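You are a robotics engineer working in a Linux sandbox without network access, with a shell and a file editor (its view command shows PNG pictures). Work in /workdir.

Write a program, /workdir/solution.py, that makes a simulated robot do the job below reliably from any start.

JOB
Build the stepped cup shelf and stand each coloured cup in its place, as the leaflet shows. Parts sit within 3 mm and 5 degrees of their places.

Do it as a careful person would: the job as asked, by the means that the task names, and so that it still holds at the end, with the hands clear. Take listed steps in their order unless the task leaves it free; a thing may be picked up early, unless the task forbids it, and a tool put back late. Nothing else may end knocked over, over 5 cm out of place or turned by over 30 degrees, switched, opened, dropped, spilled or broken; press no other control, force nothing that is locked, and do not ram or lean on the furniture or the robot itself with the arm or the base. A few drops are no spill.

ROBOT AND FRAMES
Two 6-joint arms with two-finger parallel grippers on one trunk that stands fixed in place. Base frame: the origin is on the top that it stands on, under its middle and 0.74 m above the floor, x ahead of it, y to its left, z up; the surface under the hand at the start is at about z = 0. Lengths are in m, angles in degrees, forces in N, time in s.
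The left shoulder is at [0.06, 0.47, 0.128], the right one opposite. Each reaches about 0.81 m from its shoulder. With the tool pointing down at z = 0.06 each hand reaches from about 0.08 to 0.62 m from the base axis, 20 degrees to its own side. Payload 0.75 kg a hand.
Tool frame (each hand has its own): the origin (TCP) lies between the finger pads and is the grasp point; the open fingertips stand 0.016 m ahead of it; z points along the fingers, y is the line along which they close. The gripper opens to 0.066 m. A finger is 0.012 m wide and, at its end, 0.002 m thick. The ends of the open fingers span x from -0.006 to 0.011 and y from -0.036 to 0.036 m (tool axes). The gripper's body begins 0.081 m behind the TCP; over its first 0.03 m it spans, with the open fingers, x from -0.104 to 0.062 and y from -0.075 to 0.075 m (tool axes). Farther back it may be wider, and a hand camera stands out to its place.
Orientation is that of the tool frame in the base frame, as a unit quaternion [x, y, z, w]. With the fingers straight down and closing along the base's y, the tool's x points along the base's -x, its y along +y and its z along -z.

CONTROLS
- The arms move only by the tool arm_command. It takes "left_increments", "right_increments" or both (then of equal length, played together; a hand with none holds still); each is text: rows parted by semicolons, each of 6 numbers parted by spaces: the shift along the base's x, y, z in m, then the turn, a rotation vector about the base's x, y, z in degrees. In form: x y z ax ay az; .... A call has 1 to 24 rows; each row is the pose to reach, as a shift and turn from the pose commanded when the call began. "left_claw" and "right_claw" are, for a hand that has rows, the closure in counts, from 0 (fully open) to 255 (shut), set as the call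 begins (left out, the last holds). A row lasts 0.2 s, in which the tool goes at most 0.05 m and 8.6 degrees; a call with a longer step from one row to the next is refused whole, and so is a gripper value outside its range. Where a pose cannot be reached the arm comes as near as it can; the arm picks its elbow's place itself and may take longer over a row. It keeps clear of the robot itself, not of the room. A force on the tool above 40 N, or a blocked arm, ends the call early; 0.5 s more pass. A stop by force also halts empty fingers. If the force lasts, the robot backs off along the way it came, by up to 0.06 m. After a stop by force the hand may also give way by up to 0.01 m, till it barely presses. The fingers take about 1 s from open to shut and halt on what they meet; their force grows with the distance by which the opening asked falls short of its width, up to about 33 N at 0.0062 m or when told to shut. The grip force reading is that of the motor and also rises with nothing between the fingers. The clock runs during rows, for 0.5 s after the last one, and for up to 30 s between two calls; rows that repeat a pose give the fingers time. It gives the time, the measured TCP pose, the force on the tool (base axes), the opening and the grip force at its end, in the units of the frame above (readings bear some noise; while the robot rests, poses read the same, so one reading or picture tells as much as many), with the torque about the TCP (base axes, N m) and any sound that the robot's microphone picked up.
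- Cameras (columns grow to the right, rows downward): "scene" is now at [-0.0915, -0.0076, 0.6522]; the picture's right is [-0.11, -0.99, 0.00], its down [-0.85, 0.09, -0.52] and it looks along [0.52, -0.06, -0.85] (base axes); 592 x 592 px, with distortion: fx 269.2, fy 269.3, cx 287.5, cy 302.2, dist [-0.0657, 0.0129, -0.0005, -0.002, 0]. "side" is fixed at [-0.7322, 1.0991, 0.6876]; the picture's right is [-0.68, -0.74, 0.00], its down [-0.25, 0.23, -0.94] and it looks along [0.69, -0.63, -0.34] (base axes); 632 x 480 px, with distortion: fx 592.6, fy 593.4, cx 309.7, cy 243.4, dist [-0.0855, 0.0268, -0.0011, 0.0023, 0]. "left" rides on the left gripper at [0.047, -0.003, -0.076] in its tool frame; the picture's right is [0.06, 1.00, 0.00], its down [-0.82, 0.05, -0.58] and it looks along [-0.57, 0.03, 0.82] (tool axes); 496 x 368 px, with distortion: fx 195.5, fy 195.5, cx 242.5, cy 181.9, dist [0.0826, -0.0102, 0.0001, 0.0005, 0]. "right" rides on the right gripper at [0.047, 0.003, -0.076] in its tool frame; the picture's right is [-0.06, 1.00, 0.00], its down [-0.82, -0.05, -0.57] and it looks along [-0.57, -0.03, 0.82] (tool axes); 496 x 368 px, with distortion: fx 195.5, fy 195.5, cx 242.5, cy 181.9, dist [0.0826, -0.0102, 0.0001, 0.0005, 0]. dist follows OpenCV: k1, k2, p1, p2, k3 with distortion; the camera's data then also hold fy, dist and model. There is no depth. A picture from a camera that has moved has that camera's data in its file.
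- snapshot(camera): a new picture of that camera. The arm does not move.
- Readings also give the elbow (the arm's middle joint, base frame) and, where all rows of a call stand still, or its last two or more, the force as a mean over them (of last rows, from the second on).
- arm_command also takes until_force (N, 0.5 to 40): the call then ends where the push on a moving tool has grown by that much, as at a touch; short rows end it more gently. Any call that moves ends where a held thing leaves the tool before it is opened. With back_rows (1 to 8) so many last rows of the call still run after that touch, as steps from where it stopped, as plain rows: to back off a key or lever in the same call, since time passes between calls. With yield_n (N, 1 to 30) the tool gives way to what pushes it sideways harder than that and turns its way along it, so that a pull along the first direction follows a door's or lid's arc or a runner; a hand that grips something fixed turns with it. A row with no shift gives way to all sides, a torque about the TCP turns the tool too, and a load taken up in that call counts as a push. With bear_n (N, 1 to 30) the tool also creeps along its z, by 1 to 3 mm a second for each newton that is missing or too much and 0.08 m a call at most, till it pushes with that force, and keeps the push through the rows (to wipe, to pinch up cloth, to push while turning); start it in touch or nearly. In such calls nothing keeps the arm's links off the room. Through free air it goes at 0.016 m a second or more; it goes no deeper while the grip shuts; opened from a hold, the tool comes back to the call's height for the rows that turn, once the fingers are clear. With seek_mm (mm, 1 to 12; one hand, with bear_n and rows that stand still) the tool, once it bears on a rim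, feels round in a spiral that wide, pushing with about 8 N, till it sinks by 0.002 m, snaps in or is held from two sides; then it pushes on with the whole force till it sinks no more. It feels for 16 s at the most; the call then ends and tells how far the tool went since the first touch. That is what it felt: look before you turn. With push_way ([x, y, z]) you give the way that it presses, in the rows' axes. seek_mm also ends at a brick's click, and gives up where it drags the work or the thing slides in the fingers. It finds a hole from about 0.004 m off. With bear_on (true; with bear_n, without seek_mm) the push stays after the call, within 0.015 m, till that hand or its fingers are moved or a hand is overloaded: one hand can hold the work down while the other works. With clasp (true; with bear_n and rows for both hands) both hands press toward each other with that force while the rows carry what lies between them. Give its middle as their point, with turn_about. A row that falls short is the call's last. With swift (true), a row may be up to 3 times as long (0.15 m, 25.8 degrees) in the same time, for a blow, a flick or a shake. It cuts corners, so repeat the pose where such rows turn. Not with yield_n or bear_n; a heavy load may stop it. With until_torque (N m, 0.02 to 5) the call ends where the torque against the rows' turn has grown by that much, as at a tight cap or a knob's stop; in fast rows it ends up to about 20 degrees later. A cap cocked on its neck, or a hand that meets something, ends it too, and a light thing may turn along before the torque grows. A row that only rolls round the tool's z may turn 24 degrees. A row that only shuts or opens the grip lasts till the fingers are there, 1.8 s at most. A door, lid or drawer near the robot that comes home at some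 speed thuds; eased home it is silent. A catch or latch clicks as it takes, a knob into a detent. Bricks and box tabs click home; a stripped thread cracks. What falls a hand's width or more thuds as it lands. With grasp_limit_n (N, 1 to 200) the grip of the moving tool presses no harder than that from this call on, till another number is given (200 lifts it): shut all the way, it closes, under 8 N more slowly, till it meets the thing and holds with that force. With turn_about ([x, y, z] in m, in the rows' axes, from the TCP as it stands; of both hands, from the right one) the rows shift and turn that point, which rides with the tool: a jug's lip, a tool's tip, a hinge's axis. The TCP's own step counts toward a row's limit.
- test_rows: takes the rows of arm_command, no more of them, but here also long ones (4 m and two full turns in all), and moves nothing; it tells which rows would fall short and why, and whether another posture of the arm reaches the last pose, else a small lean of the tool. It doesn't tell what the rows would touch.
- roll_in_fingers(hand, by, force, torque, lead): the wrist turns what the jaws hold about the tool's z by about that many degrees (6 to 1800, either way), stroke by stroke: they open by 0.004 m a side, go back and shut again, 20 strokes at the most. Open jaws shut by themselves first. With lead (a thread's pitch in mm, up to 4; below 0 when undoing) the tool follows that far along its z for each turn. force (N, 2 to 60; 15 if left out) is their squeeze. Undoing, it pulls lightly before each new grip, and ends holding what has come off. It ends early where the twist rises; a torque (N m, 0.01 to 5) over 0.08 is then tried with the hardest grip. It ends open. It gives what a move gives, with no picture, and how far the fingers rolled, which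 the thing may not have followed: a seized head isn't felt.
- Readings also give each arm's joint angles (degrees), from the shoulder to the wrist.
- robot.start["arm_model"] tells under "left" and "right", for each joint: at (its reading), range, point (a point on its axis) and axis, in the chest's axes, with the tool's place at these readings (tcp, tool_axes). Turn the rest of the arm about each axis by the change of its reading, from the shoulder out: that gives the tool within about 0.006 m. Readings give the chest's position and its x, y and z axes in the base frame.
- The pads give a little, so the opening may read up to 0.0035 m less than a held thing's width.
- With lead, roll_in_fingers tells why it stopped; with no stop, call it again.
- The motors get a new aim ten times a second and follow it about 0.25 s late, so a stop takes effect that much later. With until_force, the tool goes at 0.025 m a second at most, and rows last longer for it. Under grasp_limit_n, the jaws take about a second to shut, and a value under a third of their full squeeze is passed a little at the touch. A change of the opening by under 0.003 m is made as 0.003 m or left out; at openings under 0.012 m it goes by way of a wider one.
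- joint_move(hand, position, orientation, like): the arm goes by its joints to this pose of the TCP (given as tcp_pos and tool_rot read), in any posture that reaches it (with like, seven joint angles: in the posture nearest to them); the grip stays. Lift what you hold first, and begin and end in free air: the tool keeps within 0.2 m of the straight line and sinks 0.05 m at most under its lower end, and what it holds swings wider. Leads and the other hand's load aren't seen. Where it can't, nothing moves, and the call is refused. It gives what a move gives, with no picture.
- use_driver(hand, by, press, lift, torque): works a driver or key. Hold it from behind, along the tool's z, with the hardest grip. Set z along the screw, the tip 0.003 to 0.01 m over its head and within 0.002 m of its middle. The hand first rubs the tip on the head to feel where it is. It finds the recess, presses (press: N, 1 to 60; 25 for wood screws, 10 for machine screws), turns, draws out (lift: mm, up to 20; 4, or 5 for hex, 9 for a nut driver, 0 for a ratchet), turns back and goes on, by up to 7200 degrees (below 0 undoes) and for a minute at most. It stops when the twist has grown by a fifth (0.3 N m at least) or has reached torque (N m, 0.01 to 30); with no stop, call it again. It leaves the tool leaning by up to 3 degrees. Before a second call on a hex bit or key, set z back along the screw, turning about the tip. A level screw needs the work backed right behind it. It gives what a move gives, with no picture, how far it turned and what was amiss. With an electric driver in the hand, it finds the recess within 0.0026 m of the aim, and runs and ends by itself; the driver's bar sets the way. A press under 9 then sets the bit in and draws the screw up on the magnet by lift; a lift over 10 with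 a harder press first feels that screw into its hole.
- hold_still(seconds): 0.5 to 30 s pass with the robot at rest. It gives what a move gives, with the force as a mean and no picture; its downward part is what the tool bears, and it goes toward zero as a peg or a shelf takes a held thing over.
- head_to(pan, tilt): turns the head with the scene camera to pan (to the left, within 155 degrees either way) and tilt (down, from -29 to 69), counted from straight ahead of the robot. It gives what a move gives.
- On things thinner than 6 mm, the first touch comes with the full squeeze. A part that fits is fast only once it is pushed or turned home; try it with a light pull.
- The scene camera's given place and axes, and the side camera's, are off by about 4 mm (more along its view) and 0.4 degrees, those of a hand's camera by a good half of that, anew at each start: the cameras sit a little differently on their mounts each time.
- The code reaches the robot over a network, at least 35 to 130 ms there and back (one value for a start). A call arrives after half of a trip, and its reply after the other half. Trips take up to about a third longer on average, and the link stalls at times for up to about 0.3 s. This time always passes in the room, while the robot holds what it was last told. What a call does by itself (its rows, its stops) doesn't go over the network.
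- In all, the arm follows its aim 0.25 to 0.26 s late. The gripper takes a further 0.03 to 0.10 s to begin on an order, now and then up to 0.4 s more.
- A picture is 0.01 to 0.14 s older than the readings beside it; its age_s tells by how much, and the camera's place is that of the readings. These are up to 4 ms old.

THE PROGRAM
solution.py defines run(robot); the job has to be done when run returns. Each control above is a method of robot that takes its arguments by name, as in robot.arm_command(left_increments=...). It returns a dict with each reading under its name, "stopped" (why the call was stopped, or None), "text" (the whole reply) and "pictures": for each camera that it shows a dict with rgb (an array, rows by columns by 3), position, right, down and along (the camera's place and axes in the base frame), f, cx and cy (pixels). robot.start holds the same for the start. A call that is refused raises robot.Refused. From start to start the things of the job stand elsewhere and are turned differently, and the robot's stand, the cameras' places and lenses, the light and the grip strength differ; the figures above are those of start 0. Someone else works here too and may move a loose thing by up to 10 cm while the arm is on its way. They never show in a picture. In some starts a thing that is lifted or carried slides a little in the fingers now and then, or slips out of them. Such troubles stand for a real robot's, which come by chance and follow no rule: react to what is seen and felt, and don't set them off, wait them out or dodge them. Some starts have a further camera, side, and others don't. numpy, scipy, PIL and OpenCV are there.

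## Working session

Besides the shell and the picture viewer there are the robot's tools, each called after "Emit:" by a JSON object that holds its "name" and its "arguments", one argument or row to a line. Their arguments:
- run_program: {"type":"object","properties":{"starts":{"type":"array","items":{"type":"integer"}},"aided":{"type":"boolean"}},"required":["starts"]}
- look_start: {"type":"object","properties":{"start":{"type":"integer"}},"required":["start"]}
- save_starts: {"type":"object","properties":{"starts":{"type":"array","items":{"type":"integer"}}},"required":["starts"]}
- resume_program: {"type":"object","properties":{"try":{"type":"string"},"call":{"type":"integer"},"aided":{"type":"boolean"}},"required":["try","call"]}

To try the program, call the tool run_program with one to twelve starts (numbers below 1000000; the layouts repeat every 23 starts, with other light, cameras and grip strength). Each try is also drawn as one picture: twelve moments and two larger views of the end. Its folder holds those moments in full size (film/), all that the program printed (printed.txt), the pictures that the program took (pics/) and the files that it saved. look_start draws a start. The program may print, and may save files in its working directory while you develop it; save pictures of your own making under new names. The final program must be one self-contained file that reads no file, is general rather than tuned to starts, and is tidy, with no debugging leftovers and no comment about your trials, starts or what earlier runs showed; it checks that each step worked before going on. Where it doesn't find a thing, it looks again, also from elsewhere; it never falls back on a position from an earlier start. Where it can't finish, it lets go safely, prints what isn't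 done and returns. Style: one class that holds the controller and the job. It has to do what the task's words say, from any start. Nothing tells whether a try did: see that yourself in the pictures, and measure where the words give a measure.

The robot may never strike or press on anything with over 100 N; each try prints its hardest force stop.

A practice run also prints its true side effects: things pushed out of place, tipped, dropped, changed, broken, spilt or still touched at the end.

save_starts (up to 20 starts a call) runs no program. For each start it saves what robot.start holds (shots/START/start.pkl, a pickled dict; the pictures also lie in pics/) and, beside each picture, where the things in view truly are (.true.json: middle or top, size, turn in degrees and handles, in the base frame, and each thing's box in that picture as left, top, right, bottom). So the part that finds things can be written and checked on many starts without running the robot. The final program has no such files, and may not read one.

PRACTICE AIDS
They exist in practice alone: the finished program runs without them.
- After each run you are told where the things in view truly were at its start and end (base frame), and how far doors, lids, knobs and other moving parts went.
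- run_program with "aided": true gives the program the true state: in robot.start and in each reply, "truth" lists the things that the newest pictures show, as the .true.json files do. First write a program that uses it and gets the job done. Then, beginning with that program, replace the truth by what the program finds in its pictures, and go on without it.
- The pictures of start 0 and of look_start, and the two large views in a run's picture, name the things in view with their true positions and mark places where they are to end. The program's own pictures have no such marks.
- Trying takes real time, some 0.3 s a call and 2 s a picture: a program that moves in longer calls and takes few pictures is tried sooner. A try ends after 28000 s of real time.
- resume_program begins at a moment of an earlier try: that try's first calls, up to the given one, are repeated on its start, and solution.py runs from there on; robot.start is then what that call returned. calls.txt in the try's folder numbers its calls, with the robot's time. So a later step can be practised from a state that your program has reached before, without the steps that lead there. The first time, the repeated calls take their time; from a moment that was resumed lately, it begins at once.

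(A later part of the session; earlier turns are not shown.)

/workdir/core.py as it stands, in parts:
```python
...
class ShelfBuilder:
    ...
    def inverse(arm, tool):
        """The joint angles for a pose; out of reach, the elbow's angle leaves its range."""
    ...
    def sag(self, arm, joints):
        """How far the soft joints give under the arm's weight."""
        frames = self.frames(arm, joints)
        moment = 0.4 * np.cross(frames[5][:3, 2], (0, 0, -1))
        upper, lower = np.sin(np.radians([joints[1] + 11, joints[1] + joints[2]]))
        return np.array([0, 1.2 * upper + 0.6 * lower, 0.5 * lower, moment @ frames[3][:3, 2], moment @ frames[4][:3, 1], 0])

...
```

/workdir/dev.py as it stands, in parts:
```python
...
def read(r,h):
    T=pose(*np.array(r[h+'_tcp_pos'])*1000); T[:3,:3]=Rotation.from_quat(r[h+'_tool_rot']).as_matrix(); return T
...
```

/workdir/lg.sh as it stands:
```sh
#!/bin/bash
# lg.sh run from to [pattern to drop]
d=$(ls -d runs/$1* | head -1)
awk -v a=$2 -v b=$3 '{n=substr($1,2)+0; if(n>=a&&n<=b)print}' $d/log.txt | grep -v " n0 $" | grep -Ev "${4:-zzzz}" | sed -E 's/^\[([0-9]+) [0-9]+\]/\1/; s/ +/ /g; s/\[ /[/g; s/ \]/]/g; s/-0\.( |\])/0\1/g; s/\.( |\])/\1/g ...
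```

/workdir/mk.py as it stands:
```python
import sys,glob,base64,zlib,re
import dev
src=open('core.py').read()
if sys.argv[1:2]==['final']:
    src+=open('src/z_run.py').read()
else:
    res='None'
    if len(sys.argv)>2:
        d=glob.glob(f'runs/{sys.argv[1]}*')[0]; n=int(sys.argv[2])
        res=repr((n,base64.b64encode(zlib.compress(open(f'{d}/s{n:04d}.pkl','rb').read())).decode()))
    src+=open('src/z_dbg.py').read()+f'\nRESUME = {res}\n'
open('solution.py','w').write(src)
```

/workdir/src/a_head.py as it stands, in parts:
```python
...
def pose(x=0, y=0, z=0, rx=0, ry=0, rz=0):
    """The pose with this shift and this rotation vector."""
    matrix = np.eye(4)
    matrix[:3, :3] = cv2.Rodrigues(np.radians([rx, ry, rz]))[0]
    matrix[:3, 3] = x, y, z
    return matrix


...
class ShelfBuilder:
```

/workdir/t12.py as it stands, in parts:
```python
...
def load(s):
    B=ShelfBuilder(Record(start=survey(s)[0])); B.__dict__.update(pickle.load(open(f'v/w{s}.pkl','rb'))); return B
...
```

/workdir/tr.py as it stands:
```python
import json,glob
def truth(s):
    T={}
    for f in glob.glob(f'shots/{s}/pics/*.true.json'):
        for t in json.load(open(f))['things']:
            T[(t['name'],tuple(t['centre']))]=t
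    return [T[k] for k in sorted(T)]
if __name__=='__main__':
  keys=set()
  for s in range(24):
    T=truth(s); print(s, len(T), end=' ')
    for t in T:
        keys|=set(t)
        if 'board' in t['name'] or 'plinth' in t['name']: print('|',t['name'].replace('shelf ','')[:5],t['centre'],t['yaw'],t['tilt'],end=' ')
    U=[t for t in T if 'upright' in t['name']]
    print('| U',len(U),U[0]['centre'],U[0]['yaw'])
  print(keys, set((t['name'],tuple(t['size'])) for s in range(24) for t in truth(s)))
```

```bash
cd /workdir; cp -r src src_015; python3 -c "import dev"; python3 mk.py; ls runs; grep -E "=====|TROUBLE|PICK|PUT|SITS|STOP" runs/015_start3/log.txt | sed -E 's/^\[([0-9]+) [0-9]+\]/\1/; s/ +/ /g' | cut -c1-110 | head -150
```

```text
003_start10
004_start0
005_start18
006_start18
007_start0
007_start19
007_start6
008_start0
009_start0
010_start0
010_start6
011_start0
011_start1
011_start10
011_start11
011_start2
011_start3
011_start4
011_start5
011_start6
011_start7
011_start8
011_start9
012_start12
012_start13
012_start14
012_start15
012_start16
012_start17
012_start18
012_start19
012_start20
012_start21
012_start22
013_start0
014_start0
014_start1
014_start2
014_start3
014_start4
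014_start5
014_start6
014_start7
015_start0
015_start1
015_start2
015_start3
015_start5
015_start6
015_start7
015_start8
016_start1
6 ===== calibrate right cpu 11
14 ===== calibrate left cpu 12
24 ===== slide_plinth cpu 13
24 PICK short right lean 10 ease 1.00 [ 154.1 -137.6 12. ]
36 PUT short [ 160. -200. 6.]
44 ===== slide_plinth cpu 15
44 PICK blue left lean 10 ease 1.00 [152.3 -33. 15.4]
54 PUT blue [ 80. -100. 15.1]
62 TROUBLE the left arm did not get there: None
65 ===== slide_plinth cpu 19
87 ===== slide_plinth cpu 22
111 ===== slide_plinth cpu 28
111 ===== make_room cpu 28
111 ===== build_in 0 cpu 30
111 PICK upright left lean 20 ease 0.63 [336.5 248.1 43.8]
120 PUT upright 
130 SITS upright True [-0.1 -0.3 -1.9 -0.7 0.1]
130 ===== build_in 1 cpu 32
130 PICK upright left lean 10 ease 1.00 [422.1 229.3 44. ]
138 PUT upright 
146 TROUBLE the left arm did not get there: None
147 TROUBLE in recover the left arm did not get there: None
148 PUT upright 
180 SITS upright True [ 0.9 0.4 -1.1 -0.3 0.1]
180 ===== build_in 2 cpu 36
180 PICK upright left lean 20 ease 0.64 [345.4 296.5 43.7]
188 PUT upright 
198 TROUBLE the left arm did not get there: None
199 PUT upright 
210 TROUBLE in recover the left arm did not get there: None
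213 ===== build_in 2 cpu 38
213 PICK upright right lean 10 ease 1.00 [ 202.6 -101.2 52.4]
223 PUT upright 
237 SITS upright True [-0.1 0.2 -0. 0.1 -0.7]
237 ===== build_in 3 cpu 40
237 PICK white left lean 10 ease 0.40 [110.2 317.5 15.3]
246 TROUBLE a finger came down on something beside the white part
249 ===== build_in 3 cpu 41
249 PICK white left lean 0 ease 0.46 [108.9 314.1 14.5]
259 PUT white 
271 SITS white True [-0.2 -1.1 -0.1 0.1 -0.1]
271 ===== build_in 4 cpu 43
271 PICK blue left lean 10 ease 0.39 [ 79.7 -100.8 14.1]
278 PUT blue 
295 SITS blue True [-1.2 -1.1 -0.2 0.4 -0. ]
295 ===== build_in 5 cpu 45
300 PICK long right lean 10 ease 0.68 [ 353.7 -306. 11.9]
309 PUT long 
322 SITS long True [ 0.8 1.3 2.2 -0.7 -0.2]
322 ===== build_in 6 cpu 48
322 PICK upright left lean 10 ease 1.00 [431.1 278.2 44.1]
331 PUT upright 
363 SITS upright True [ 0.8 0.3 -1. 0.1 0.1]
363 ===== build_in 7 cpu 52
363 PICK upright left lean 20 ease 0.64 [357.4 346.2 43.6]
374 PUT upright 
443 SITS upright True [ 0.4 -0.3 -0.6 0.1 0. ]
443 ===== build_in 8 cpu 57
443 PICK upright left lean 20 ease 1.00 [441.5 326.3 44.2]
454 PUT upright 
485 SITS upright True [ 0.2 0.4 -0.4 -0.4 -0.1]
485 ===== build_in 9 cpu 60
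485 PICK green left lean 10 ease 0.37 [208.1 415.3 14.8]
497 PUT green 
510 SITS green True [-0.3 -1. 0.1 0. -0. ]
510 ===== build_in 10 cpu 63
510 PICK yellow left lean 0 ease 0.42 [ 97.8 148. 13.8]
519 PUT yellow 
532 SITS yellow False [ 0.1 -2.9 0.6 -0.2 -0.2]
532 ===== build_in 10 cpu 66
532 PICK yellow left lean 0 ease 0.42 [199.9 76.3 107.9]
541 PUT yellow 
557 SITS yellow False [-0.9 -2.5 0.7 0.3 0. ]
557 ===== build_in 10 cpu 68
557 PICK yellow left lean 0 ease 0.43 [200.1 77.2 108. ]
565 PUT yellow 
581 SITS yellow True [-1. -0.6 0.1 0.3 0.3]
581 ===== build_in 11 cpu 70
586 PICK medium right lean 20 ease 0.60 [ 315.2 -491.3 14.4]
593 PUT medium 
605 SITS medium True [-0.1 0.5 0.3 -0.1 -0.2]
605 ===== build_in 12 cpu 73
605 PICK upright left lean 20 ease 0.67 [365.2 396.9 44.3]
616 PUT upright 
626 SITS upright True [ 0.1 -0.5 -1.3 -0.5 0. ]
626 ===== build_in 13 cpu 75
626 PICK upright left lean 10 ease 1.00 [447.4 376.2 43.8]
634 PUT upright 
646 SITS upright True [ 0.4 -0.4 -0.6 -1.2 -0. ]
646 ===== build_in 14 cpu 77
646 PICK red left lean 10 ease 0.39 [ 59. 222.9 14.1]
656 PUT red 
672 SITS red False [-0.8 -2.4 1.1 -0. 0. ]
672 ===== build_in 14 cpu 78
672 PICK red right lean 0 ease 0.41 [199.3 -33.5 176.4]
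683 PUT red 
693 SITS red True [-0.9 1.2 -0.5 -0. -0.1]
693 ===== build_in 15 cpu 80
695 PICK short right lean 30 ease 0.87 [ 158.4 -199.7 5.5]
704 PUT short 
756 TROUBLE the shelf is not where it was
768 PUT short 
773 TROUBLE in recover the shelf is not where it was
785 PUT short 
790 TROUBLE in recover the shelf is not where it was
791 TROUBLE in recover the right arm did not get there: None
795 STOP arm_command stopped in row 6 (right hand): the held thing left the tool; the commanded pose is now th
795 TROUBLE in recover the right arm did not get there: stopped in row 6 (right hand): the held thing left the
810 ===== build_in 15 cpu 107
816 PICK short right lean -30 ease 0.71 [ 223.8 -393.9 5.3]
828 PUT short 
838 SITS short False [-0.5 -0.4 -4.2 -1.1 -0.1]
838 ===== build_in 15 cpu 109
844 PICK short left lean 10 ease 1.00 [202. 80.3 217.8]
855 PUT short 
857 TROUBLE the shelf is not where it was
869 TROUBLE in recover the shelf is not where it was
880 TROUBLE in recover the shelf is not where it was
891 TROUBLE in recover the shelf is not where it was
902 TROUBLE in recover the shelf is not where it was
913 TROUBLE in recover the shelf is not where it was
```

```bash
cd /workdir; ./lg.sh 015_start3 374 443 "fit|TEXT" | head -90
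```

```text
374 follow 1 miss [2 1.1] F [0.4 0 -3.4]
374 PUT upright 
376 travel left [202.2 12.3 171.9] room 25
377 look left shelf True off [0.5 -0.1 0 -2.2 -0.4 3.1 0.9 0.4 -0.6 -0.3 0.1 0] w56.8
377 plinth true-est [-1.6 -0.4 0 -0.4]
377 held true-est [-1.7 0.1 -0.2] yaw 90/-90.2 tilt 1/0.9
382 settle 5 [0.5 -0.8]
383 follow 1 miss [5.8 13.8] F [-0.6 -0.8 16.4]
385 look left shelf True off [0.5 -0.1 0 -2.2 -0.4 3.1 0.9 0.4 -0.6 -0.3 0.1 0] w56.8
385 plinth true-est [-1.6 -0.4 0 -0.4]
385 held true-est [-1.6 0.7 0] yaw 89/-90.8 tilt 4/3.3
389 settle 4 [0.6 -0.8]
390 follow 1 miss [4.8 14.1] F [-1 -0.4 15.4]
392 look left shelf True off [0.5 -0.1 0 -2.2 -0.4 3.1 0.9 0.4 -0.6 -0.3 0.1 0] w56.8
392 plinth true-est [-1.7 -0.7 0 0.3]
392 held true-est [-2.2 0.6 0.2] yaw 89/-90.9 tilt 2/1.6
397 settle 5 [0.5 -0.1]
398 follow 1 miss [4.7 13.4] F [-0.3 -0.8 14.3]
400 look left shelf True off [0.5 -0.1 0 -2.2 -0.4 3.1 0.9 0.4 -0.6 -0.3 0.1 0] w57.1
400 plinth true-est [-1.8 -0.8 0 0.3]
400 held true-est [-1.4 0.3 0.1] yaw 89/-91.5 tilt 2/1.8
405 settle 5 [2.1 0.1]
406 follow 1 miss [5.3 13.1] F [0.3 -2.7 13]
408 look left shelf True off [0.5 -0.1 0 -2.2 -0.4 3.1 0.9 0.4 -0.6 -0.3 0.1 0] w57.1
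408 plinth true-est [-1.8 -0.8 0 0.3]
408 held true-est [-1.7 0.3 -0.2] yaw 89/-91.1 tilt 4/2.6
412 settle 4 [0.8 0.8]
413 follow 1 miss [5.9 13.4] F [-0.3 -1.1 14.4]
415 look left shelf True off [0.5 -0.1 0 -2.2 -0.4 3.1 0.9 0.4 -0.6 -0.3 0.1 0] w57.1
415 plinth true-est [-1.4 0.5 0 -0.3]
415 held true-est [-1.8 0.7 0.1] yaw 89/-91.3 tilt 3/2.3
416 settle 1 [0.7 1.3]
417 follow 1 miss [5.2 13.9] F [-1.8 -0.1 13.2]
419 look left shelf True off [0.5 -0.1 0 -2.2 -0.4 3.1 0.9 0.4 -0.7 -0.3 0.1 0] w57.1
419 plinth true-est [-1.7 0.4 0 -0.2]
419 held true-est [-0.9 0.6 -0.1] yaw 89/-90.7 tilt 2/1.5
424 settle 5 [2.9 -2.5]
425 follow 1 miss [4 14] F [-2.3 1.5 13.3]
427 look left shelf True off [0.5 -0.1 0 -2.2 -0.4 3.1 0.9 0.2 -0.7 -0.3 0.1 0] w57.1
427 plinth true-est [-1.8 0.2 0 -0.2]
427 held true-est [-1.2 0.7 0] yaw 89/-90.8 tilt 3/1.8
432 settle 5 [1.4 0.3]
433 follow 1 miss [5.4 13.7] F [0.1 0.3 14.7]
435 look left shelf True off [0.5 -0.1 0 -2.2 -0.4 3.1 0.9 0.2 -0.8 -0.3 0.1 0] w57.1
435 plinth true-est [-1.8 0.2 0 -0.2]
435 held true-est [-1 1 0.1] yaw 89/-90.9 tilt 3/2.3
439 settle 4 [0.7 0.3]
440 follow 1 miss [1 2.7] F [0 -1.4 7.7]
441 claw (66,) w66.0 f 0.1
442 follow 1 miss [1.3 -0.5] F [0.9 -0.8 -2.9]
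443 look left shelf True off [0.5 -0.1 0 -2.2 -0.4 3.1 0.9 0.2 -0.8 -0.3 0.1 0] w66.0
443 plinth true-est [-1.8 0.2 0 -0.2]
443 SITS upright True [0.4 -0.3 -0.6 0.1 0]
443 ===== build_in 8 cpu 57
443 PICK upright left lean 20 ease 1.00 [441.5 326.3 44.2]
```

```bash
cd /workdir; ./lg.sh 015_start3 693 760 "TEXT|fit (upright 8|cup)" | head -90; cat t20.py
```

```text
693 fit long 15 m0.52 n324 [0 0 0.1 0 0 0]
693 look right shelf True off [0.1 -0.3 0.1 -1.6 0.8 1.2 -0.1 0.4 -0.5 -0.3 0 0] w66.0
693 plinth true-est [-2.2 -0.1 0 -0.5]
693 fit red 1 m0.59 n74 [0 -1.2 -0.9 0.1 0.1 0]
693 SITS red True [-0.9 1.2 -0.5 0 -0.1]
693 ===== build_in 15 cpu 80
694 travel right [202.5 77 269.7] room 21
695 fit long 16 m0.47 n197 [-0.6 -0.4 0.1 0 0.1 0]
695 fit long 16 m0.45 n202 [-0.8 -0.2 -0.1 0 0 0.2]
695 look right shelf True off [0.1 -0.3 0.2 -1.5 0.8 1.2 -0.1 0.1 -0.8 -0.2 0.1 0] w66.0
695 plinth true-est [-2 -0.2 0 -0.5]
695 PICK short right lean 30 ease 0.87 [158.4 -199.7 5.5]
697 travel right [156.2 -199.7 68.1] room 21
698 fit long 16 m0.48 n213 [0.6 1.2 0 0.1 0 0]
698 look right shelf True off [0.1 -0.3 0.1 -1.5 0.8 1.1 0.2 0.3 -1 -0.3 0.1 0] w66.0
698 plinth true-est [-2 -0.5 0 -0.6]
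698 fit short 1 m0.63 n131 [0.8 -1.6 -0.9 -0.4 -0.2 -0.5]
701 settle 3 [0.4 0.4]
702 follow 1 miss [1.3 1] F [-2 -2.6 11.7]
703 claw (0, 200) w57.1 f 25.9
704 follow 1 miss [1.3 0.4] F [-0.4 0.4 -4.8]
704 PUT short 
707 travel right [127.8 78 270.9] room 23
708 fit short 1 m0.64 n239 [0.2 0 1 -0.2 0.5 0.2]
708 fit short 1 m0.64 n239 [0.2 0 1 -0.2 0.5 0.2]
708 fit long 16 m0.22 n140 [0.3 -0.2 -0.2 0 0 0]
708 fit long 16 m0.37 n144 [0.4 1.3 0.1 0 0 1.7]
708 look right shelf True off [0.1 -0.2 0.1 -1.5 0.8 1.1 0.2 0.3 -1 -0.3 0.1 0] w57.1
708 plinth true-est [-2.4 -1.7 0 -2.3]
708 held true-est [38.7 74.3 -67.1] yaw -90/90.1 tilt 0/1.1
713 settle 4 [0.5 1.6]
714 follow 1 miss [0.6 10.1] F [2 7.3 6.1]
716 fit short 1 m0.70 n270 [0 0 0.3 0.4 4.7 -0.1]
716 fit short 1 m0.70 n271 [0 0 0.3 0.5 4.7 0]
716 fit long 16 m0.32 n150 [-0.1 0.2 0.1 0 0 0]
716 fit long 16 m0.31 n149 [-0.2 0.4 0.1 0 0 0.1]
716 look right shelf True off [0.1 -0.2 0.1 -1.5 0.8 1.1 0.2 0.3 -1 -0.3 0.1 0] w57.1
716 plinth true-est [-2.4 -1.8 0 -2.4]
716 held true-est [37.8 73.9 -66.3] yaw -91/91.3 tilt 0/5.2
719 settle 2 [0.7 -2]
720 follow 1 miss [1.4 10.6] F [2.4 6.6 5.7]
722 fit short 1 m0.65 n285 [0 0 0.3 0.4 4.1 -0.2]
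722 fit short 1 m0.64 n286 [0 0 0.3 0.5 4.1 -0.1]
722 fit long 16 m0.35 n158 [0 0.2 -0.2 0 0 0]
722 fit long 16 m0.36 n155 [-0.1 0.2 -0.2 0 0 -0.1]
722 look right shelf True off [0.1 -0.3 0.1 -1.5 0.8 1.1 0.2 0.4 -1 -0.3 0.1 0] w57.1
722 plinth true-est [-2.4 -1.9 0 -2.3]
722 held true-est [38.3 73.8 -67.4] yaw -91/91.2 tilt 0/4.2
724 settle 1 [0.4 -0.4]
725 follow 1 miss [1.7 11.6] F [1.5 6.3 6.1]
727 fit short 1 m0.59 n286 [0 0.1 -0.1 0 -0.2 0]
727 fit short 1 m0.59 n286 [0 0.1 -0.1 0 -0.2 0]
727 fit long 16 m0.41 n149 [0 0.2 0 0 0 -0.1]
727 fit long 16 m0.43 n150 [-0.2 0.3 -0.2 0 0 -0.3]
727 look right shelf True off [0.1 -0.3 0.1 -1.5 0.8 1.1 0.2 0.4 -1 -0.3 0.1 0] w57.1
727 plinth true-est [-2.4 -2 0 -2.3]
727 held true-est [39.4 73 -68.4] yaw -90/91.5 tilt 0/0.3
729 settle 1 [0.3 -1.2]
730 follow 1 miss [2.4 11.7] F [2.8 6 7.9]
732 fit short 1 m0.52 n280 [0.1 0 0.1 0.1 2.9 -0.2]
732 fit short 1 m0.52 n279 [0.1 0 0.1 0.1 3 -0.1]
732 fit long 16 m0.41 n158 [0 0.2 -0.1 0 0 -0.1]
732 fit long 16 m0.43 n157 [-0.1 0 -0.2 0 0 -0.4]
732 look right shelf True off [0.1 -0.3 0.1 -1.5 0.8 1.1 0.2 0.5 -1 -0.3 0.1 0] w57.1
732 plinth true-est [-2.3 -2 0 -2.2]
732 held true-est [37.7 74.1 -68.8] yaw -90/91.0 tilt 0/2.8
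735 settle 2 [0.2 -1.1]
736 follow 1 miss [2.7 8.6] F [-0.1 2.5 7.2]
738 fit short 1 m0.07 n260 [-4 0.5 -2.3 -0.2 1.8 -0.5]
738 fit short 1 m0.46 n236 [0.3 0.1 0.3 -0.3 7.6 -0.7]
738 fit long 16 m0.41 n200 [0.3 0.3 -0.4 0 0 0]
738 fit long 16 m0.42 n197 [0.5 0.2 -0.2 0 0 -0.1]
738 look right shelf True off [0.2 -0.3 0.1 -1.5 0.8 1.1 0.1 0.5 -0.9 -0.3 0.1 0] w57.1
738 plinth true-est [-2.3 -2.1 0 -2.2]
738 held true-est [39.8 73.9 -68.3] yaw -90/90.4 tilt 0/7.8
741 settle 2 [0.3 0.2]
742 follow 1 miss [5.2 18] F [0.9 2.3 11.4]
744 fit short 1 m0.59 n245 [-0.2 -0.2 -4.6 -0.5 2.5 0.3]
744 fit short 1 m0.59 n245 [-0.2 -0.2 -4.6 -0.5 2.5 0.3]
744 fit long 16 m0.40 n196 [0.2 0.4 0.3 0 0 -0.1]
744 fit long 16 m0.38 n198 [-0.5 -1.4 -0.2 0 0 -1.7]
744 look right shelf True off [0.2 -0.3 0.1 -1.6 0.8 1.2 0.2 0.5 -0.6 -0.3 0.1 0] w57.1
744 plinth true-est [-2.5 -2.2 0 -2.2]
744 held true-est [38.6 73.7 -61.5] yaw -90/91.3 tilt 0/2.8
746 settle 1 [0.6 -0.2]
747 follow 1 miss [3.5 11.7] F [0.9 0.7 8.1]
749 fit short 1 m0.36 n230 [0.1 0.3 0.1 0.2 3.5 -0.1]
749 fit short 1 m0.36 n228 [0.2 0.5 0 0.3 3.6 0.1]
749 fit long 16 m0.43 n171 [-0.2 0.4 0.1 0 0 0]
749 fit long 16 m0.48 n170 [-0.5 0.6 -0.2 0 0 -0.1]
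import pickle,sys,glob,numpy as np
from dev import *
d=glob.glob(f'runs/{sys.argv[1]}*')[0]; a,b=int(sys.argv[2]),int(sys.argv[3]); name=sys.argv[4]; h=sys.argv[5]
for n,nm,k,r in pickle.load(open(d+'/calls.pkl','rb')):
    if a<=n<=b and nm=='arm_command':
        T=r.get('truth') or []; P=[t for t in T if 'plinth' in t['name']]; c=[t for t in T if name in t['name']]; tcp=np.array(r[h+'_tcp_pos'])*1000
        s=''
        if P and c:
            P=P[0]; t=min(c,key=lambda t:norm(np.array(t['centre'])*1000-tcp)); s=f"{(inv(pose(*np.array(P['centre'])*1000,rz=P['yaw']))@pose(*np.array(t['centre'])*1000))[:3,3].round(1)} y{t['yaw']} t{t['tilt']} P{P['centre'][:2]}{P['yaw']}"
        print(n,len(k.get(h+'_increments','').split(';')),tcp.round(1),r[h+'_contact_force'],s,r['stopped'] or '')
```

```bash
cd /workdir; python3 t20.py 015_start3 376 442 upright left | cut -c1-150 | head -70; python3 t20.py 015_start3 440 442 long left | cut -c1-150
```

```text
376 18 [204.4  13.6 168. ] [0.7, -0.5, 1.8] [ 18.    0.3 142. ] y90.0 t1 P[0.202, 0.033]-91.0 
378 2 [205.7  12.6 148.9] [0.0, -0.3, 2.6] [ 19.    2.3 123. ] y90.0 t1 P[0.202, 0.033]-91.0 
379 1 [203.7  13.9 148.4] [4.0, -7.7, 0.2] [ 17.    0.3 123. ] y90.0 t1 P[0.202, 0.033]-91.0 
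380 1 [203.3  12.3 151.4] [-1.4, 5.0, -2.1] [ 19.    0.3 125. ] y90.0 t1 P[0.202, 0.033]-91.0 
381 1 [201.5  10.9 150.1] [-0.9, 1.5, 1.2] [ 21.   -1.6 124. ] y90.0 t1 P[0.202, 0.033]-91.0 
382 1 [202.4  11.6 149.5] [1.3, -4.6, 0.3] [ 20.   -0.7 124. ] y89.0 t1 P[0.202, 0.033]-91.0 
383 5 [201.8   7.4 145. ] [-0.6, -0.8, 16.4] [ 24.   -0.6 119. ] y90.0 t2 P[0.202, 0.033]-91.0 
384 3 [202.9  11.1 167.2] [-0.2, -0.5, -4.0] [ 20.   -0.7 142. ] y89.0 t4 P[0.202, 0.033]-91.0 
386 2 [200.3  11.7 148.1] [1.8, -7.0, 0.3] [ 20.   -2.7 123. ] y90.0 t1 P[0.202, 0.033]-91.0 
387 1 [201.4  12.  148.2] [1.9, -6.6, 0.1] [ 20.   -1.7 123. ] y90.0 t1 P[0.202, 0.033]-91.0 
388 1 [201.7  13.1 148.4] [2.0, -7.5, 0.2] [ 19.   -0.7 123. ] y90.0 t1 P[0.202, 0.033]-91.0 
389 1 [202.9  12.  148.8] [1.5, -4.7, -0.6] [ 20.    0.3 123. ] y90.0 t1 P[0.202, 0.033]-91.0 
390 5 [200.8   9.  144.7] [-1.0, -0.4, 15.4] [ 23.   -1.6 119. ] y89.0 t0 P[0.202, 0.033]-91.0 
391 3 [202.3  12.6 166.4] [0.4, -0.7, -4.0] [ 19.   -0.7 141. ] y89.0 t2 P[0.202, 0.033]-91.0 
393 2 [200.3  13.7 149.8] [1.4, -5.9, 0.5] [ 19.   -2.7 125. ] y89.0 t1 P[0.202, 0.033]-91.0 
394 1 [200.8  13.8 149.6] [0.4, 0.7, -1.4] [ 18.   -1.7 124. ] y89.0 t1 P[0.202, 0.033]-91.0 
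395 1 [201.2  12.9 149.9] [1.2, -2.3, 0.7] [ 19.   -1.7 125. ] y89.0 t1 P[0.202, 0.033]-91.0 
396 1 [201.4  13.1 149.9] [2.4, -5.5, 0.1] [ 19.   -1.7 125. ] y89.0 t1 P[0.202, 0.033]-91.0 
397 1 [200.7  12.4 150.2] [1.3, -3.2, 0.1] [ 20.   -1.7 125. ] y89.0 t1 P[0.202, 0.033]-91.0 
398 5 [199.2   9.4 144.6] [-0.3, -0.8, 14.3] [ 23.1  -3.6 119. ] y89.0 t0 P[0.202, 0.033]-91.0 
399 3 [201.6  13.5 168. ] [-0.2, -0.4, -4.3] [ 19.   -1.7 143. ] y89.0 t2 P[0.202, 0.033]-91.0 
401 2 [203.   13.8 150.1] [0.2, -1.3, 2.9] [ 19.    0.3 125. ] y88.0 t1 P[0.202, 0.033]-91.0 
402 1 [203.3  13.9 149.1] [0.1, -3.0, 0.7] [ 18.    0.3 124. ] y89.0 t1 P[0.202, 0.033]-91.0 
403 1 [205.8  13.5 150.2] [0.3, 2.2, -1.1] [ 18.9   3.3 125. ] y89.0 t1 P[0.202, 0.033]-91.0 
404 1 [204.6  13.9 147.7] [1.7, -5.5, 0.6] [ 18.    2.3 123. ] y89.0 t1 P[0.202, 0.033]-91.0 
405 1 [203.4  14.  150. ] [-2.5, 4.2, -2.2] [ 18.    1.3 125. ] y89.0 t1 P[0.202, 0.033]-91.0 
406 5 [202.4   8.9 144. ] [0.3, -2.7, 13.0] [ 24.    0.4 119. ] y89.0 t1 P[0.202, 0.033]-91.0 
407 3 [204.3  11.9 168. ] [0.3, 0.0, -3.3] [ 20.    1.3 143. ] y89.0 t4 P[0.202, 0.033]-91.0 
409 2 [201.2  10.9 150.3] [1.1, -2.2, 0.5] [ 22.   -0.6 126. ] y88.0 t1 P[0.202, 0.033]-91.0 
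410 1 [200.5  11.1 148.3] [1.4, -3.6, 0.9] [ 22.   -1.6 124. ] y89.0 t1 P[0.202, 0.033]-91.0 
411 1 [201.7  11.6 147.9] [-0.5, 1.9, -3.5] [ 21.   -0.6 123. ] y89.0 t1 P[0.202, 0.033]-91.0 
412 1 [201.2  10.6 150.1] [-2.5, 3.0, -3.3] [ 22.   -0.6 126. ] y89.0 t1 P[0.202, 0.033]-91.0 
413 5 [200.7   6.2 143.7] [-0.3, -1.1, 14.4] [ 26.   -0.5 119. ] y89.0 t1 P[0.202, 0.033]-91.0 
414 3 [201.5  13.3 169.1] [0.3, -0.9, -4.2] [ 19.   -0.7 145. ] y89.0 t3 P[0.202, 0.033]-91.0 
416 2 [199.9  15.4 150.1] [1.1, -6.7, 0.2] [ 17.   -1.7 126. ] y89.0 t1 P[0.202, 0.033]-91.0 
417 6 [198.8  11.6 143.6] [-1.8, -0.1, 13.2] [ 21.   -2.6 120. ] y90.0 t0 P[0.202, 0.033]-91.0 
418 3 [200.6  13.  168.6] [-1.0, 1.5, -2.6] [ 20.   -1.7 145. ] y89.0 t2 P[0.202, 0.033]-91.0 
420 2 [200.2  13.8 149.5] [-0.7, -0.6, 2.4] [ 19.   -1.7 125. ] y90.0 t2 P[0.202, 0.033]-91.0 
421 1 [199.2  13.7 146. ] [2.0, -6.5, -0.3] [ 19.   -2.7 122. ] y90.0 t2 P[0.202, 0.033]-91.0 
422 1 [199.2  13.4 147.6] [0.2, -0.5, -4.0] [ 19.   -2.7 124. ] y90.0 t1 P[0.202, 0.033]-91.0 
423 1 [201.4  12.3 148.9] [1.3, -5.2, 0.0] [ 21.   -0.6 125. ] y90.0 t1 P[0.202, 0.033]-91.0 
424 1 [199.   14.8 146. ] [1.3, -4.8, -0.3] [ 18.   -2.7 122. ] y90.0 t2 P[0.202, 0.033]-91.0 
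425 5 [198.6  10.6 143.4] [-2.3, 1.5, 13.3] [ 23.   -2.6 120. ] y90.0 t1 P[0.202, 0.033]-91.0 
426 3 [199.1  13.7 167. ] [0.4, -0.9, -4.3] [ 19.   -2.7 143. ] y89.0 t3 P[0.202, 0.033]-91.0 
428 2 [201.1  14.1 148.9] [-0.5, -1.4, 2.2] [ 19.   -0.7 125. ] y89.0 t1 P[0.202, 0.033]-91.0 
429 1 [200.7  14.3 147.8] [0.1, -1.7, 0.8] [ 19.   -0.7 124. ] y88.0 t1 P[0.202, 0.033]-91.0 
430 1 [200.7  13.8 148. ] [0.8, -2.1, 0.1] [ 19.   -0.7 124. ] y89.0 t1 P[0.202, 0.033]-91.0 
431 1 [201.   13.8 148.1] [0.3, 0.1, -1.0] [ 19.   -0.7 125. ] y89.0 t1 P[0.202, 0.033]-91.0 
432 1 [200.7  13.9 148.4] [0.1, 2.0, -1.1] [ 19.   -0.7 124. ] y89.0 t1 P[0.202, 0.033]-91.0 
433 5 [198.1   9.6 142.8] [0.1, 0.3, 14.7] [ 24.   -2.6 120. ] y89.0 t1 P[0.202, 0.033]-91.0 
434 3 [200.   13.1 165.9] [0.0, 0.0, -4.8] [ 20.   -1.7 143. ] y89.0 t3 P[0.202, 0.033]-91.0 
436 2 [200.4  13.2 146.7] [0.3, -0.8, 2.6] [ 20.   -0.7 123. ] y89.0 t1 P[0.202, 0.033]-91.0 
437 1 [201.6  13.1 147.1] [-2.1, 5.2, -1.2] [ 20.    0.3 124. ] y89.0 t1 P[0.202, 0.033]-91.0 
438 1 [201.8  11.4 148.1] [-2.3, 5.2, -1.5] [ 22.    1.4 125. ] y89.0 t1 P[0.202, 0.033]-91.0 
439 1 [201.8  11.4 148.1] [0.8, -2.6, 0.2] [ 22.    1.4 125. ] y89.0 t1 P[0.202, 0.033]-91.0 
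440 5 [201.5  10.5 131.5] [0.0, -1.4, 7.7] [ 23.    1.4 108. ] y89.0 t1 P[0.202, 0.033]-91.0 
441 1 [200.5  11.1 131.4] [-0.5, 0.8, 0.7] [ 21.    0.4 108. ] y90.0 t0 P[0.202, 0.033]-91.0 
442 5 [201.3  10.  180.8] [0.9, -0.8, -2.9] [ 21.    0.4 108. ] y90.0 t0 P[0.202, 0.033]-91.0 
440 5 [201.5  10.5 131.5] [0.0, -1.4, 7.7] [ 2.  1. 74.] y-90.0 t0 P[0.202, 0.033]-91.0 
441 1 [200.5  11.1 131.4] [-0.5, 0.8, 0.7] [ 1.  1. 74.] y-90.0 t0 P[0.202, 0.033]-91.0 
442 5 [201.3  10.  180.8] [0.9, -0.8, -2.9] [ 1.  1. 74.] y-90.0 t0 P[0.202, 0.033]-91.0 
```

```bash
cd /workdir; cat runs/01[45]*/log.txt | grep -E "TEXT|STOP" | sed -E 's/^\[[0-9]+ [0-9]+\]//; s/-?[0-9.]+/N/g' | cut -c1-330 | sort | uniq -c | sort -rn | head -20; cat runs/016_start1/printed.txt | head -30 | cut -c1-260; cat t24.py
```

```text
      8  TEXT t: N | left_tcp_pos: [N, N, N] | left_tool_rot: [N, N, N, N] | left_contact_force: [N, N, N] | left_wrist_torque: [N, N, N] | left_width: N | left_grasp_force: N | left_joint angles: [N, N, N, N, N, N, N] | left_elbow: [N, N, N] | right_tcp_pos: [N, N, N] | right_tool_rot: [N, N, N, N] | ri
      7  TEXT t: N | left_tcp_pos: [N, N, N] | left_tool_rot: [N, N, N, N] | left_contact_force: [N, N, N] | left_wrist_torque: [N, N, N] | left_width: N | left_grasp_force: N | left_joint angles: [N, N, N, N, N, N, N] | left_elbow: [N, N, N] | right_tcp_pos: [N, N, N] | right_tool_rot: [N, N, N, N] | rig
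      4  TEXT t: N | left_tcp_pos: [N, N, N] | left_tool_rot: [N, N, N, N] | left_contact_force: [N, N, N] | left_wrist_torque: [N, N, N] | left_width: N | left_grasp_force: N | left_joint angles: [N, N, N, N, N, N, N] | left_elbow: [N, N, N] | right_tcp_pos: [N, N, N] | right_tool_rot: [N, N, N, N] | right
      4  TEXT t: N | left_tcp_pos: [N, N, N] | left_tool_rot: [N, N, N, N] | left_contact_force: [N, N, N] | left_wrist_torque: [N, N, N] | left_width: N | left_grasp_force: N | left_joint angles: [N, N, N, N, N, N, N] | left_elbow: [N, N, N] | right_tcp_pos: [N, N, N] | right_tool_rot: [N, N, N, N] | righ
      3  TEXT t: N | left_tcp_pos: [N, N, N] | left_tool_rot: [N, N, N, N] | left_contact_force: [N, N, N] | left_wrist_torque: [N, N, N] | left_width: N | left_grasp_force: N | left_joint angles: [N, N, N, N, N, N, N] | left_elbow: [N, N, N] | right_tcp_pos: [N, N, N] | right_tool_rot: [N, N, N, N]
      3  STOP arm_command stopped in row N (right hand): the held thing left the tool; the commanded pose is now the measured one None
      2  STOP arm_command stopped in row N (right hand): the force on the tool passed its limit at N N (the readings are from after the stop); the commanded pose is now the measured one None
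      1  TEXT t: N | left_tcp_pos: [N, N, N] | left_tool_rot: [N, N, N, N] | left_contact_force: [N, N, N] | left_wrist_torque: [N, N, N] | left_width: N | left_grasp_force: N | left_joint angles: [N, N, N, N, N, N, N] | left_elbow: [N, N, N] | right_tcp_pos: [N, N, N] | right_tool_rot: [N, N, N, N] | r
      1  TEXT t: N | left_tcp_pos: [N, N, N] | left_tool_rot: [N, N, N, N] | left_contact_force: [N, N, N] | left_wrist_torque: [N, N, N] | left_width: N | left_grasp_force: N | left_joint angles: [N, N, N, N, N, N, N] | left_elbow: [N, N, N] | left hand out of reach, approached as far as the arm can: row N (row N: the arm would mee
import pickle,sys,glob,numpy as np,re
np.set_printoptions(precision=0,suppress=True,linewidth=200)
for d in sorted(glob.glob(f'runs/{sys.argv[1]}*')):
    bad=[int(m) for m in re.findall(r'\[(\d+) \d+\] TROUBLE.*did not get there: None',open(d+'/log.txt').read())][:4]
    C={c[0]:c for c in pickle.load(open(d+'/calls.pkl','rb'))}
    for n in bad:
        _,nm,k,r=C[n]; h='left' if 'left_increments' in k else 'right'; p=max(i for i in C if i<n and h+'_tcp_pos' in C[i][3]); r0=C[p][3]
        rows=k[h+'_increments'].split(';'); last=np.array(rows[-1].split(),float)
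        print(d[5:],n,h,len(rows),'from',np.array(r0[h+'_tcp_pos'])*1000,'miss',(np.array(r[h+'_tcp_pos'])-r0[h+'_tcp_pos']-last[:3])*1000,'q',np.delete(r[h+'_joint angles'],2),'dt %.1f'%(r['t']-r0['t']))
```

```bash
cd /workdir; cat > t27.py <<'E'
# reconstruct commanded joints per call; friction per start
import pickle,sys,glob
from dev import *
B=ShelfBuilder.__new__(ShelfBuilder)
def series(d):
    C=pickle.load(open(d+'/calls.pkl','rb')); out={'left':[],'right':[]}
    st=pickle.load(open(sorted(glob.glob(d+'/p0*.pkl'))[0],'rb'))[1]
    n0=int(sorted(glob.glob(d+'/p0*.pkl'))[0][-8:-4])
    for arm in st['arms']:
        h=arm.name; cmd=arm.command; q=arm.joints; t=None; qc=B.inverse(arm,cmd)
        for n,nm,k,r in C:
            if n<=n0: continue
            if nm=='joint_move' and k['hand']==h: break
            if nm=='arm_command' and h+'_increments' in k:
                if r['stopped']: break
                rows=np.array([x.split() for x in k[h+'_increments'].split(';')],float)
                P=[pose(*row[:3]*1000)@pose(*cmd[:3,3])@pose(0,0,0,*row[3:])@pose(*-cmd[:3,3])@cmd for row in rows]
                Q=np.array([qc]+[B.inverse(arm,p) for p in P]); cmd=P[-1]; qc=Q[-1]
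                q1=B.inverse(arm,read(r,h))
                out[h].append(Record(n=n,Q=Q,q0=q,q1=q1,sag=B.sag(arm,q1),F=np.array(r[h+'_contact_force']),w=r[h+'_width'],t=r['t'],arm=arm,claw=h+'_claw' in k))
                q=q1
            elif h+'_tcp_pos' in r: q=B.inverse(arm,read(r,h))
    return out
if __name__=='__main__':
  for d in sorted(glob.glob(f'runs/{sys.argv[1]}*')):
    for h,S in series(d).items():
        S=[s for s in S if s.F[2]<6]
        if len(S)<40: continue
        E=np.array([s.Q[-1]+s.sag-s.q1 for s in S]); D=np.array([s.q1-s.q0 for s in S]); L=np.array([s.Q[-1]-s.Q[-2] for s in S])
        fr=[];sd=[];mid=[]
        for j in range(6):
            ok=(np.sign(D[:,j])==np.sign(L[:,j]))&(abs(D[:,j])>0.15)&(abs(L[:,j])<3)
            p,m=E[ok&(D[:,j]>0),j],E[ok&(D[:,j]<0),j]
            fr.append((np.median(p)-np.median(m))/2); mid.append((np.median(p)+np.median(m))/2); sd.append(np.median(np.abs(np.r_[p-np.median(p),m-np.median(m)]))*1.5)
        print(d[9:],h[0],len(S),'fr',np.array(fr),'sd',np.array(sd),'mid',np.array(mid))
E
export OMP_NUM_THREADS=1 OPENBLAS_NUM_THREADS=1; python3 t27.py 015
```

```text
start0 l 105 fr [0.27 0.66 0.49 0.1  0.12 0.21] sd [0.11 0.18 0.29 0.22 0.31 0.21] mid [-0.12  0.11 -0.31  0.09  0.25 -0.07]
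start0 r 144 fr [0.28 0.67 0.51 0.08 0.08 0.28] sd [0.18 0.28 0.37 0.22 0.29 0.25] mid [-0.07 -0.11 -0.16  0.27  0.08 -0.11]
start1 l 77 fr [0.3  0.64 0.52 0.11 0.1  0.32] sd [0.2  0.16 0.26 0.3  0.39 0.42] mid [ 0.18 -0.19 -0.32 -0.42  0.55  0.32]
start1 r 51 fr [0.36 0.61 0.51 0.03 0.25 0.24] sd [0.17 0.22 0.33 0.19 0.25 0.21] mid [-0.21 -0.34 -0.07  0.29  0.19 -0.19]
start2 l 118 fr [0.32 0.65 0.44 0.25 0.16 0.38] sd [0.2  0.31 0.35 0.4  0.41 0.26] mid [ 0.05 -0.3  -0.11  0.01  0.37 -0.02]
start2 r 88 fr [0.2  0.6  0.49 0.05 0.1  0.22] sd [0.15 0.13 0.2  0.23 0.28 0.2 ] mid [-0.05 -0.18 -0.03  0.07  0.06 -0.12]
start3 r 169 fr [0.21 0.61 0.55 0.09 0.17 0.25] sd [0.18 0.26 0.29 0.21 0.26 0.25] mid [-0.07 -0.16 -0.45  0.14  0.41  0.01]
start5 l 58 fr [0.29 0.7  0.43 0.02 0.27 0.36] sd [0.11 0.11 0.44 0.35 0.6  0.31] mid [ 0.03 -0.14 -0.25 -0.35  0.47  0.16]
start5 r 76 fr [0.32 0.72 0.62 0.03 0.06 0.23] sd [0.16 0.35 0.26 0.18 0.21 0.24] mid [-0.04 -0.29  0.01  0.11  0.05 -0.07]
start6 l 90 fr [0.27 0.62 0.51 0.23 0.17 0.44] sd [0.25 0.27 0.3  0.38 0.36 0.43] mid [ 0.19 -0.18 -0.25 -0.18  0.38  0.11]
start6 r 74 fr [0.31 0.6  0.45 0.01 0.16 0.22] sd [0.19 0.24 0.25 0.15 0.24 0.23] mid [-0.15 -0.11 -0.13  0.21  0.32  0.01]
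start7 l 91 fr [0.18 0.7  0.41 0.14 0.11 0.26] sd [0.16 0.23 0.21 0.21 0.31 0.26] mid [-0.01 -0.05 -0.3  -0.08  0.37  0.03]
start7 r 125 fr [0.4  0.65 0.5  0.11 0.09 0.38] sd [0.2  0.2  0.17 0.32 0.21 0.37] mid [-0.15 -0.16 -0.14  0.25  0.24 -0.12]
start8 l 104 fr [0.22 0.61 0.53 0.11 0.16 0.2 ] sd [0.19 0.25 0.34 0.23 0.41 0.27] mid [ 0.17 -0.1  -0.23 -0.21  0.33  0.33]
start8 r 112 fr [0.21 0.66 0.54 0.13 0.08 0.27] sd [0.18 0.4  0.34 0.19 0.23 0.22] mid [-0.09 -0.14 -0.32  0.15  0.29 -0.1 ]
```

```bash
cd /workdir; cat > t28.py <<'E'
from t27 import *
S=series(glob.glob(f'runs/{sys.argv[1]}*')[0])[sys.argv[2]]
a,b=int(sys.argv[3]),int(sys.argv[4])
f=lambda v:' '.join('%5.2f'%x for x in v)
for s in S:
    if a<=s.n<=b: print(s.n,len(s.Q)-1,'dc',f((s.Q[-1]-s.Q[0])[[0,1,2,4]]),'| e0',f((s.Q[-1]+s.sag-s.q0)[[0,1,2,4]]),'| dq',f((s.q1-s.q0)[[0,1,2,4]]),'| e1',f((s.Q[-1]+s.sag-s.q1)[[0,1,2,4]]),'%.1f'%s.t)
E
python3 t28.py 015_start0 left 100 260 | awk '$2<=2' | head -70
```

```text
102 2 dc  0.96  3.50  1.96 -3.71 | e0  0.64  2.93  2.22 -3.79 | dq  0.60  2.40  2.03 -3.52 | e1  0.04  0.53  0.18 -0.27 249.3
103 1 dc -0.35 -1.36 -0.74 -0.11 | e0 -0.31 -0.83 -0.56 -0.38 | dq  0.00 -0.18 -0.14  0.03 | e1 -0.31 -0.65 -0.42 -0.40 250.1
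104 1 dc -0.02  0.62  0.57 -0.12 | e0 -0.32 -0.03  0.15 -0.52 | dq  0.14  0.02 -0.07 -0.25 | e1 -0.46 -0.05  0.22 -0.27 250.8
109 1 dc  0.06  0.01 -1.05  0.45 | e0  0.28 -0.79 -0.91  0.59 | dq  0.03 -0.08 -0.06  0.21 | e1  0.25 -0.71 -0.85  0.37 256.2
110 1 dc  0.06  0.31  0.10  0.03 | e0  0.30 -0.40 -0.75  0.40 | dq -0.07 -0.04  0.01  0.04 | e1  0.37 -0.36 -0.76  0.36 257.0
115 2 dc -0.74 -0.62  0.30 -0.78 | e0 -1.56 -0.04  1.49 -0.70 | dq -0.35 -0.23  0.57 -0.95 | e1 -1.20  0.18  0.91  0.26 262.6
116 2 dc -0.20  0.69  0.13 -0.00 | e0 -1.40  0.88  1.04  0.26 | dq -0.03  0.10 -0.05  0.09 | e1 -1.37  0.78  1.09  0.17 263.6
117 2 dc -0.19 -0.08  0.14 -0.00 | e0 -1.56  0.70  1.23  0.17 | dq -0.41 -0.15  0.09 -0.15 | e1 -1.15  0.85  1.14  0.32 264.6
118 2 dc -0.07  0.20  0.12 -0.00 | e0 -1.22  1.05  1.26  0.32 | dq -0.17  0.05  0.02 -0.09 | e1 -1.05  1.00  1.24  0.41 265.6
120 1 dc  0.00  0.00  0.00  0.00 | e0 -0.36  0.14  0.51 -0.69 | dq -0.06  0.03 -0.00 -0.14 | e1 -0.30  0.11  0.51 -0.56 269.2
133 1 dc  0.43  0.88  1.45 -2.05 | e0  0.24  1.59  2.10 -2.08 | dq -0.02  0.72  1.97 -2.56 | e1  0.26  0.87  0.13  0.48 299.6
134 1 dc  0.25 -0.53 -1.25  0.86 | e0  0.52  0.34 -1.12  1.33 | dq  0.17  0.05 -0.48  0.98 | e1  0.35  0.29 -0.64  0.35 300.4
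135 1 dc  0.20 -0.19 -0.11  0.20 | e0  0.55  0.10 -0.74  0.56 | dq  0.16 -0.00 -0.13  0.22 | e1  0.39  0.11 -0.61  0.33 301.1
136 1 dc  0.15  0.01 -0.07  0.14 | e0  0.54  0.12 -0.68  0.47 | dq  0.35 -0.02 -0.01  0.00 | e1  0.20  0.14 -0.67  0.47 301.9
138 1 dc  0.00  0.00  0.00  0.00 | e0  0.24  0.88  0.21  0.54 | dq -0.05  0.06  0.04  0.02 | e1  0.28  0.82  0.17  0.52 304.7
143 2 dc  0.81  3.78  1.54 -3.40 | e0  0.18  3.04  1.99 -3.56 | dq  0.13  2.59  1.65 -3.13 | e1  0.05  0.45  0.33 -0.43 317.0
144 1 dc -0.37 -1.42 -1.05 -0.06 | e0 -0.32 -0.98 -0.71 -0.49 | dq  0.06 -0.16 -0.26 -0.38 | e1 -0.39 -0.82 -0.45 -0.11 317.8
145 1 dc -0.11 -0.07  0.99  0.41 | e0 -0.49 -0.90  0.55  0.30 | dq -0.09 -0.24  0.18  0.12 | e1 -0.40 -0.66  0.37  0.18 318.6
146 1 dc  0.20  0.62 -0.74  0.01 | e0 -0.20 -0.03 -0.37  0.18 | dq  0.09  0.08 -0.10  0.35 | e1 -0.29 -0.11 -0.27 -0.17 319.4
147 1 dc -0.23 -0.33  0.40 -0.45 | e0 -0.52 -0.44  0.13 -0.62 | dq -0.01 -0.04  0.03 -0.22 | e1 -0.52 -0.40  0.09 -0.39 320.2
149 1 dc  0.00  0.00  0.00  0.00 | e0 -0.58  0.71  0.64 -0.11 | dq -0.08 -0.00 -0.02 -0.08 | e1 -0.51  0.71  0.67 -0.04 323.6
155 2 dc -0.08  0.99  1.45 -2.07 | e0  0.25  2.11  1.40 -1.77 | dq  0.04  1.19  1.45 -2.22 | e1  0.21  0.92 -0.06  0.46 336.9
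157 1 dc  0.00  0.00  0.00  0.00 | e0  0.30  0.85  0.14  0.22 | dq  0.02  0.01  0.17 -0.05 | e1  0.28  0.84 -0.03  0.27 339.6
162 2 dc  0.64  1.60  1.97 -3.67 | e0  0.24  2.18  2.26 -3.83 | dq  0.01  1.44  2.22 -3.73 | e1  0.22  0.75  0.04 -0.10 351.4
163 1 dc  0.05 -0.44 -1.08  0.18 | e0  0.27  0.31 -1.05  0.08 | dq  0.15  0.07 -0.26  0.10 | e1  0.13  0.23 -0.79 -0.01 352.2
165 1 dc  0.00  0.00  0.00  0.00 | e0 -0.18  0.92  0.52 -0.68 | dq  0.03  0.00 -0.04  0.18 | e1 -0.20  0.92  0.57 -0.86 356.0
171 2 dc  0.22  0.56  1.99 -2.68 | e0  0.29  1.35  2.46 -3.19 | dq -0.01  0.26  2.59 -3.46 | e1  0.30  1.09 -0.13  0.27 366.8
173 1 dc  0.00  0.00  0.00  0.00 | e0  0.22  0.71  0.59 -0.34 | dq  0.12  0.08  0.10 -0.13 | e1  0.11  0.62  0.49 -0.20 369.7
176 2 dc  0.00  0.00  0.00  0.00 | e0 -0.03  0.85 -0.46 -0.30 | dq -0.00  0.09 -0.18  0.15 | e1 -0.03  0.76 -0.29 -0.46 377.7
178 2 dc  0.49  1.00  3.00 -3.02 | e0  0.47  1.77  2.71 -3.48 | dq  0.15  0.96  2.32 -3.31 | e1  0.32  0.81  0.39 -0.17 379.1
179 1 dc  0.05 -0.69  0.08 -0.05 | e0  0.36  0.13  0.47 -0.22 | dq  0.25  0.11  0.05 -0.17 | e1  0.11  0.01  0.42 -0.05 380.0
180 1 dc -0.47 -0.49  0.06  0.24 | e0 -0.35 -0.48  0.48  0.19 | dq  0.01 -0.02  0.07  0.05 | e1 -0.36 -0.46  0.41  0.14 380.8
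181 1 dc -0.03  0.04  0.04 -0.22 | e0 -0.40 -0.42  0.45 -0.08 | dq -0.04  0.02 -0.06  0.17 | e1 -0.36 -0.45  0.51 -0.25 381.6
182 1 dc -0.02 -0.14  0.06 -0.09 | e0 -0.38 -0.58  0.57 -0.34 | dq -0.01 -0.08  0.19 -0.07 | e1 -0.37 -0.50  0.39 -0.27 382.4
184 1 dc  0.00  0.00  0.00  0.00 | e0 -0.35  1.24  0.07 -0.16 | dq  0.02 -0.02  0.05  0.21 | e1 -0.37  1.26  0.01 -0.38 385.4
186 1 dc  0.00  0.00  0.00  0.00 | e0 -0.10 -0.58 -0.94  0.32 | dq  0.01 -0.07 -0.01 -0.01 | e1 -0.11 -0.50 -0.93  0.33 387.7
188 1 dc  0.00  0.00  0.00  0.00 | e0 -0.16 -0.47 -1.03  0.51 | dq  0.00  0.01 -0.09  0.08 | e1 -0.16 -0.47 -0.95  0.43 390.1
```

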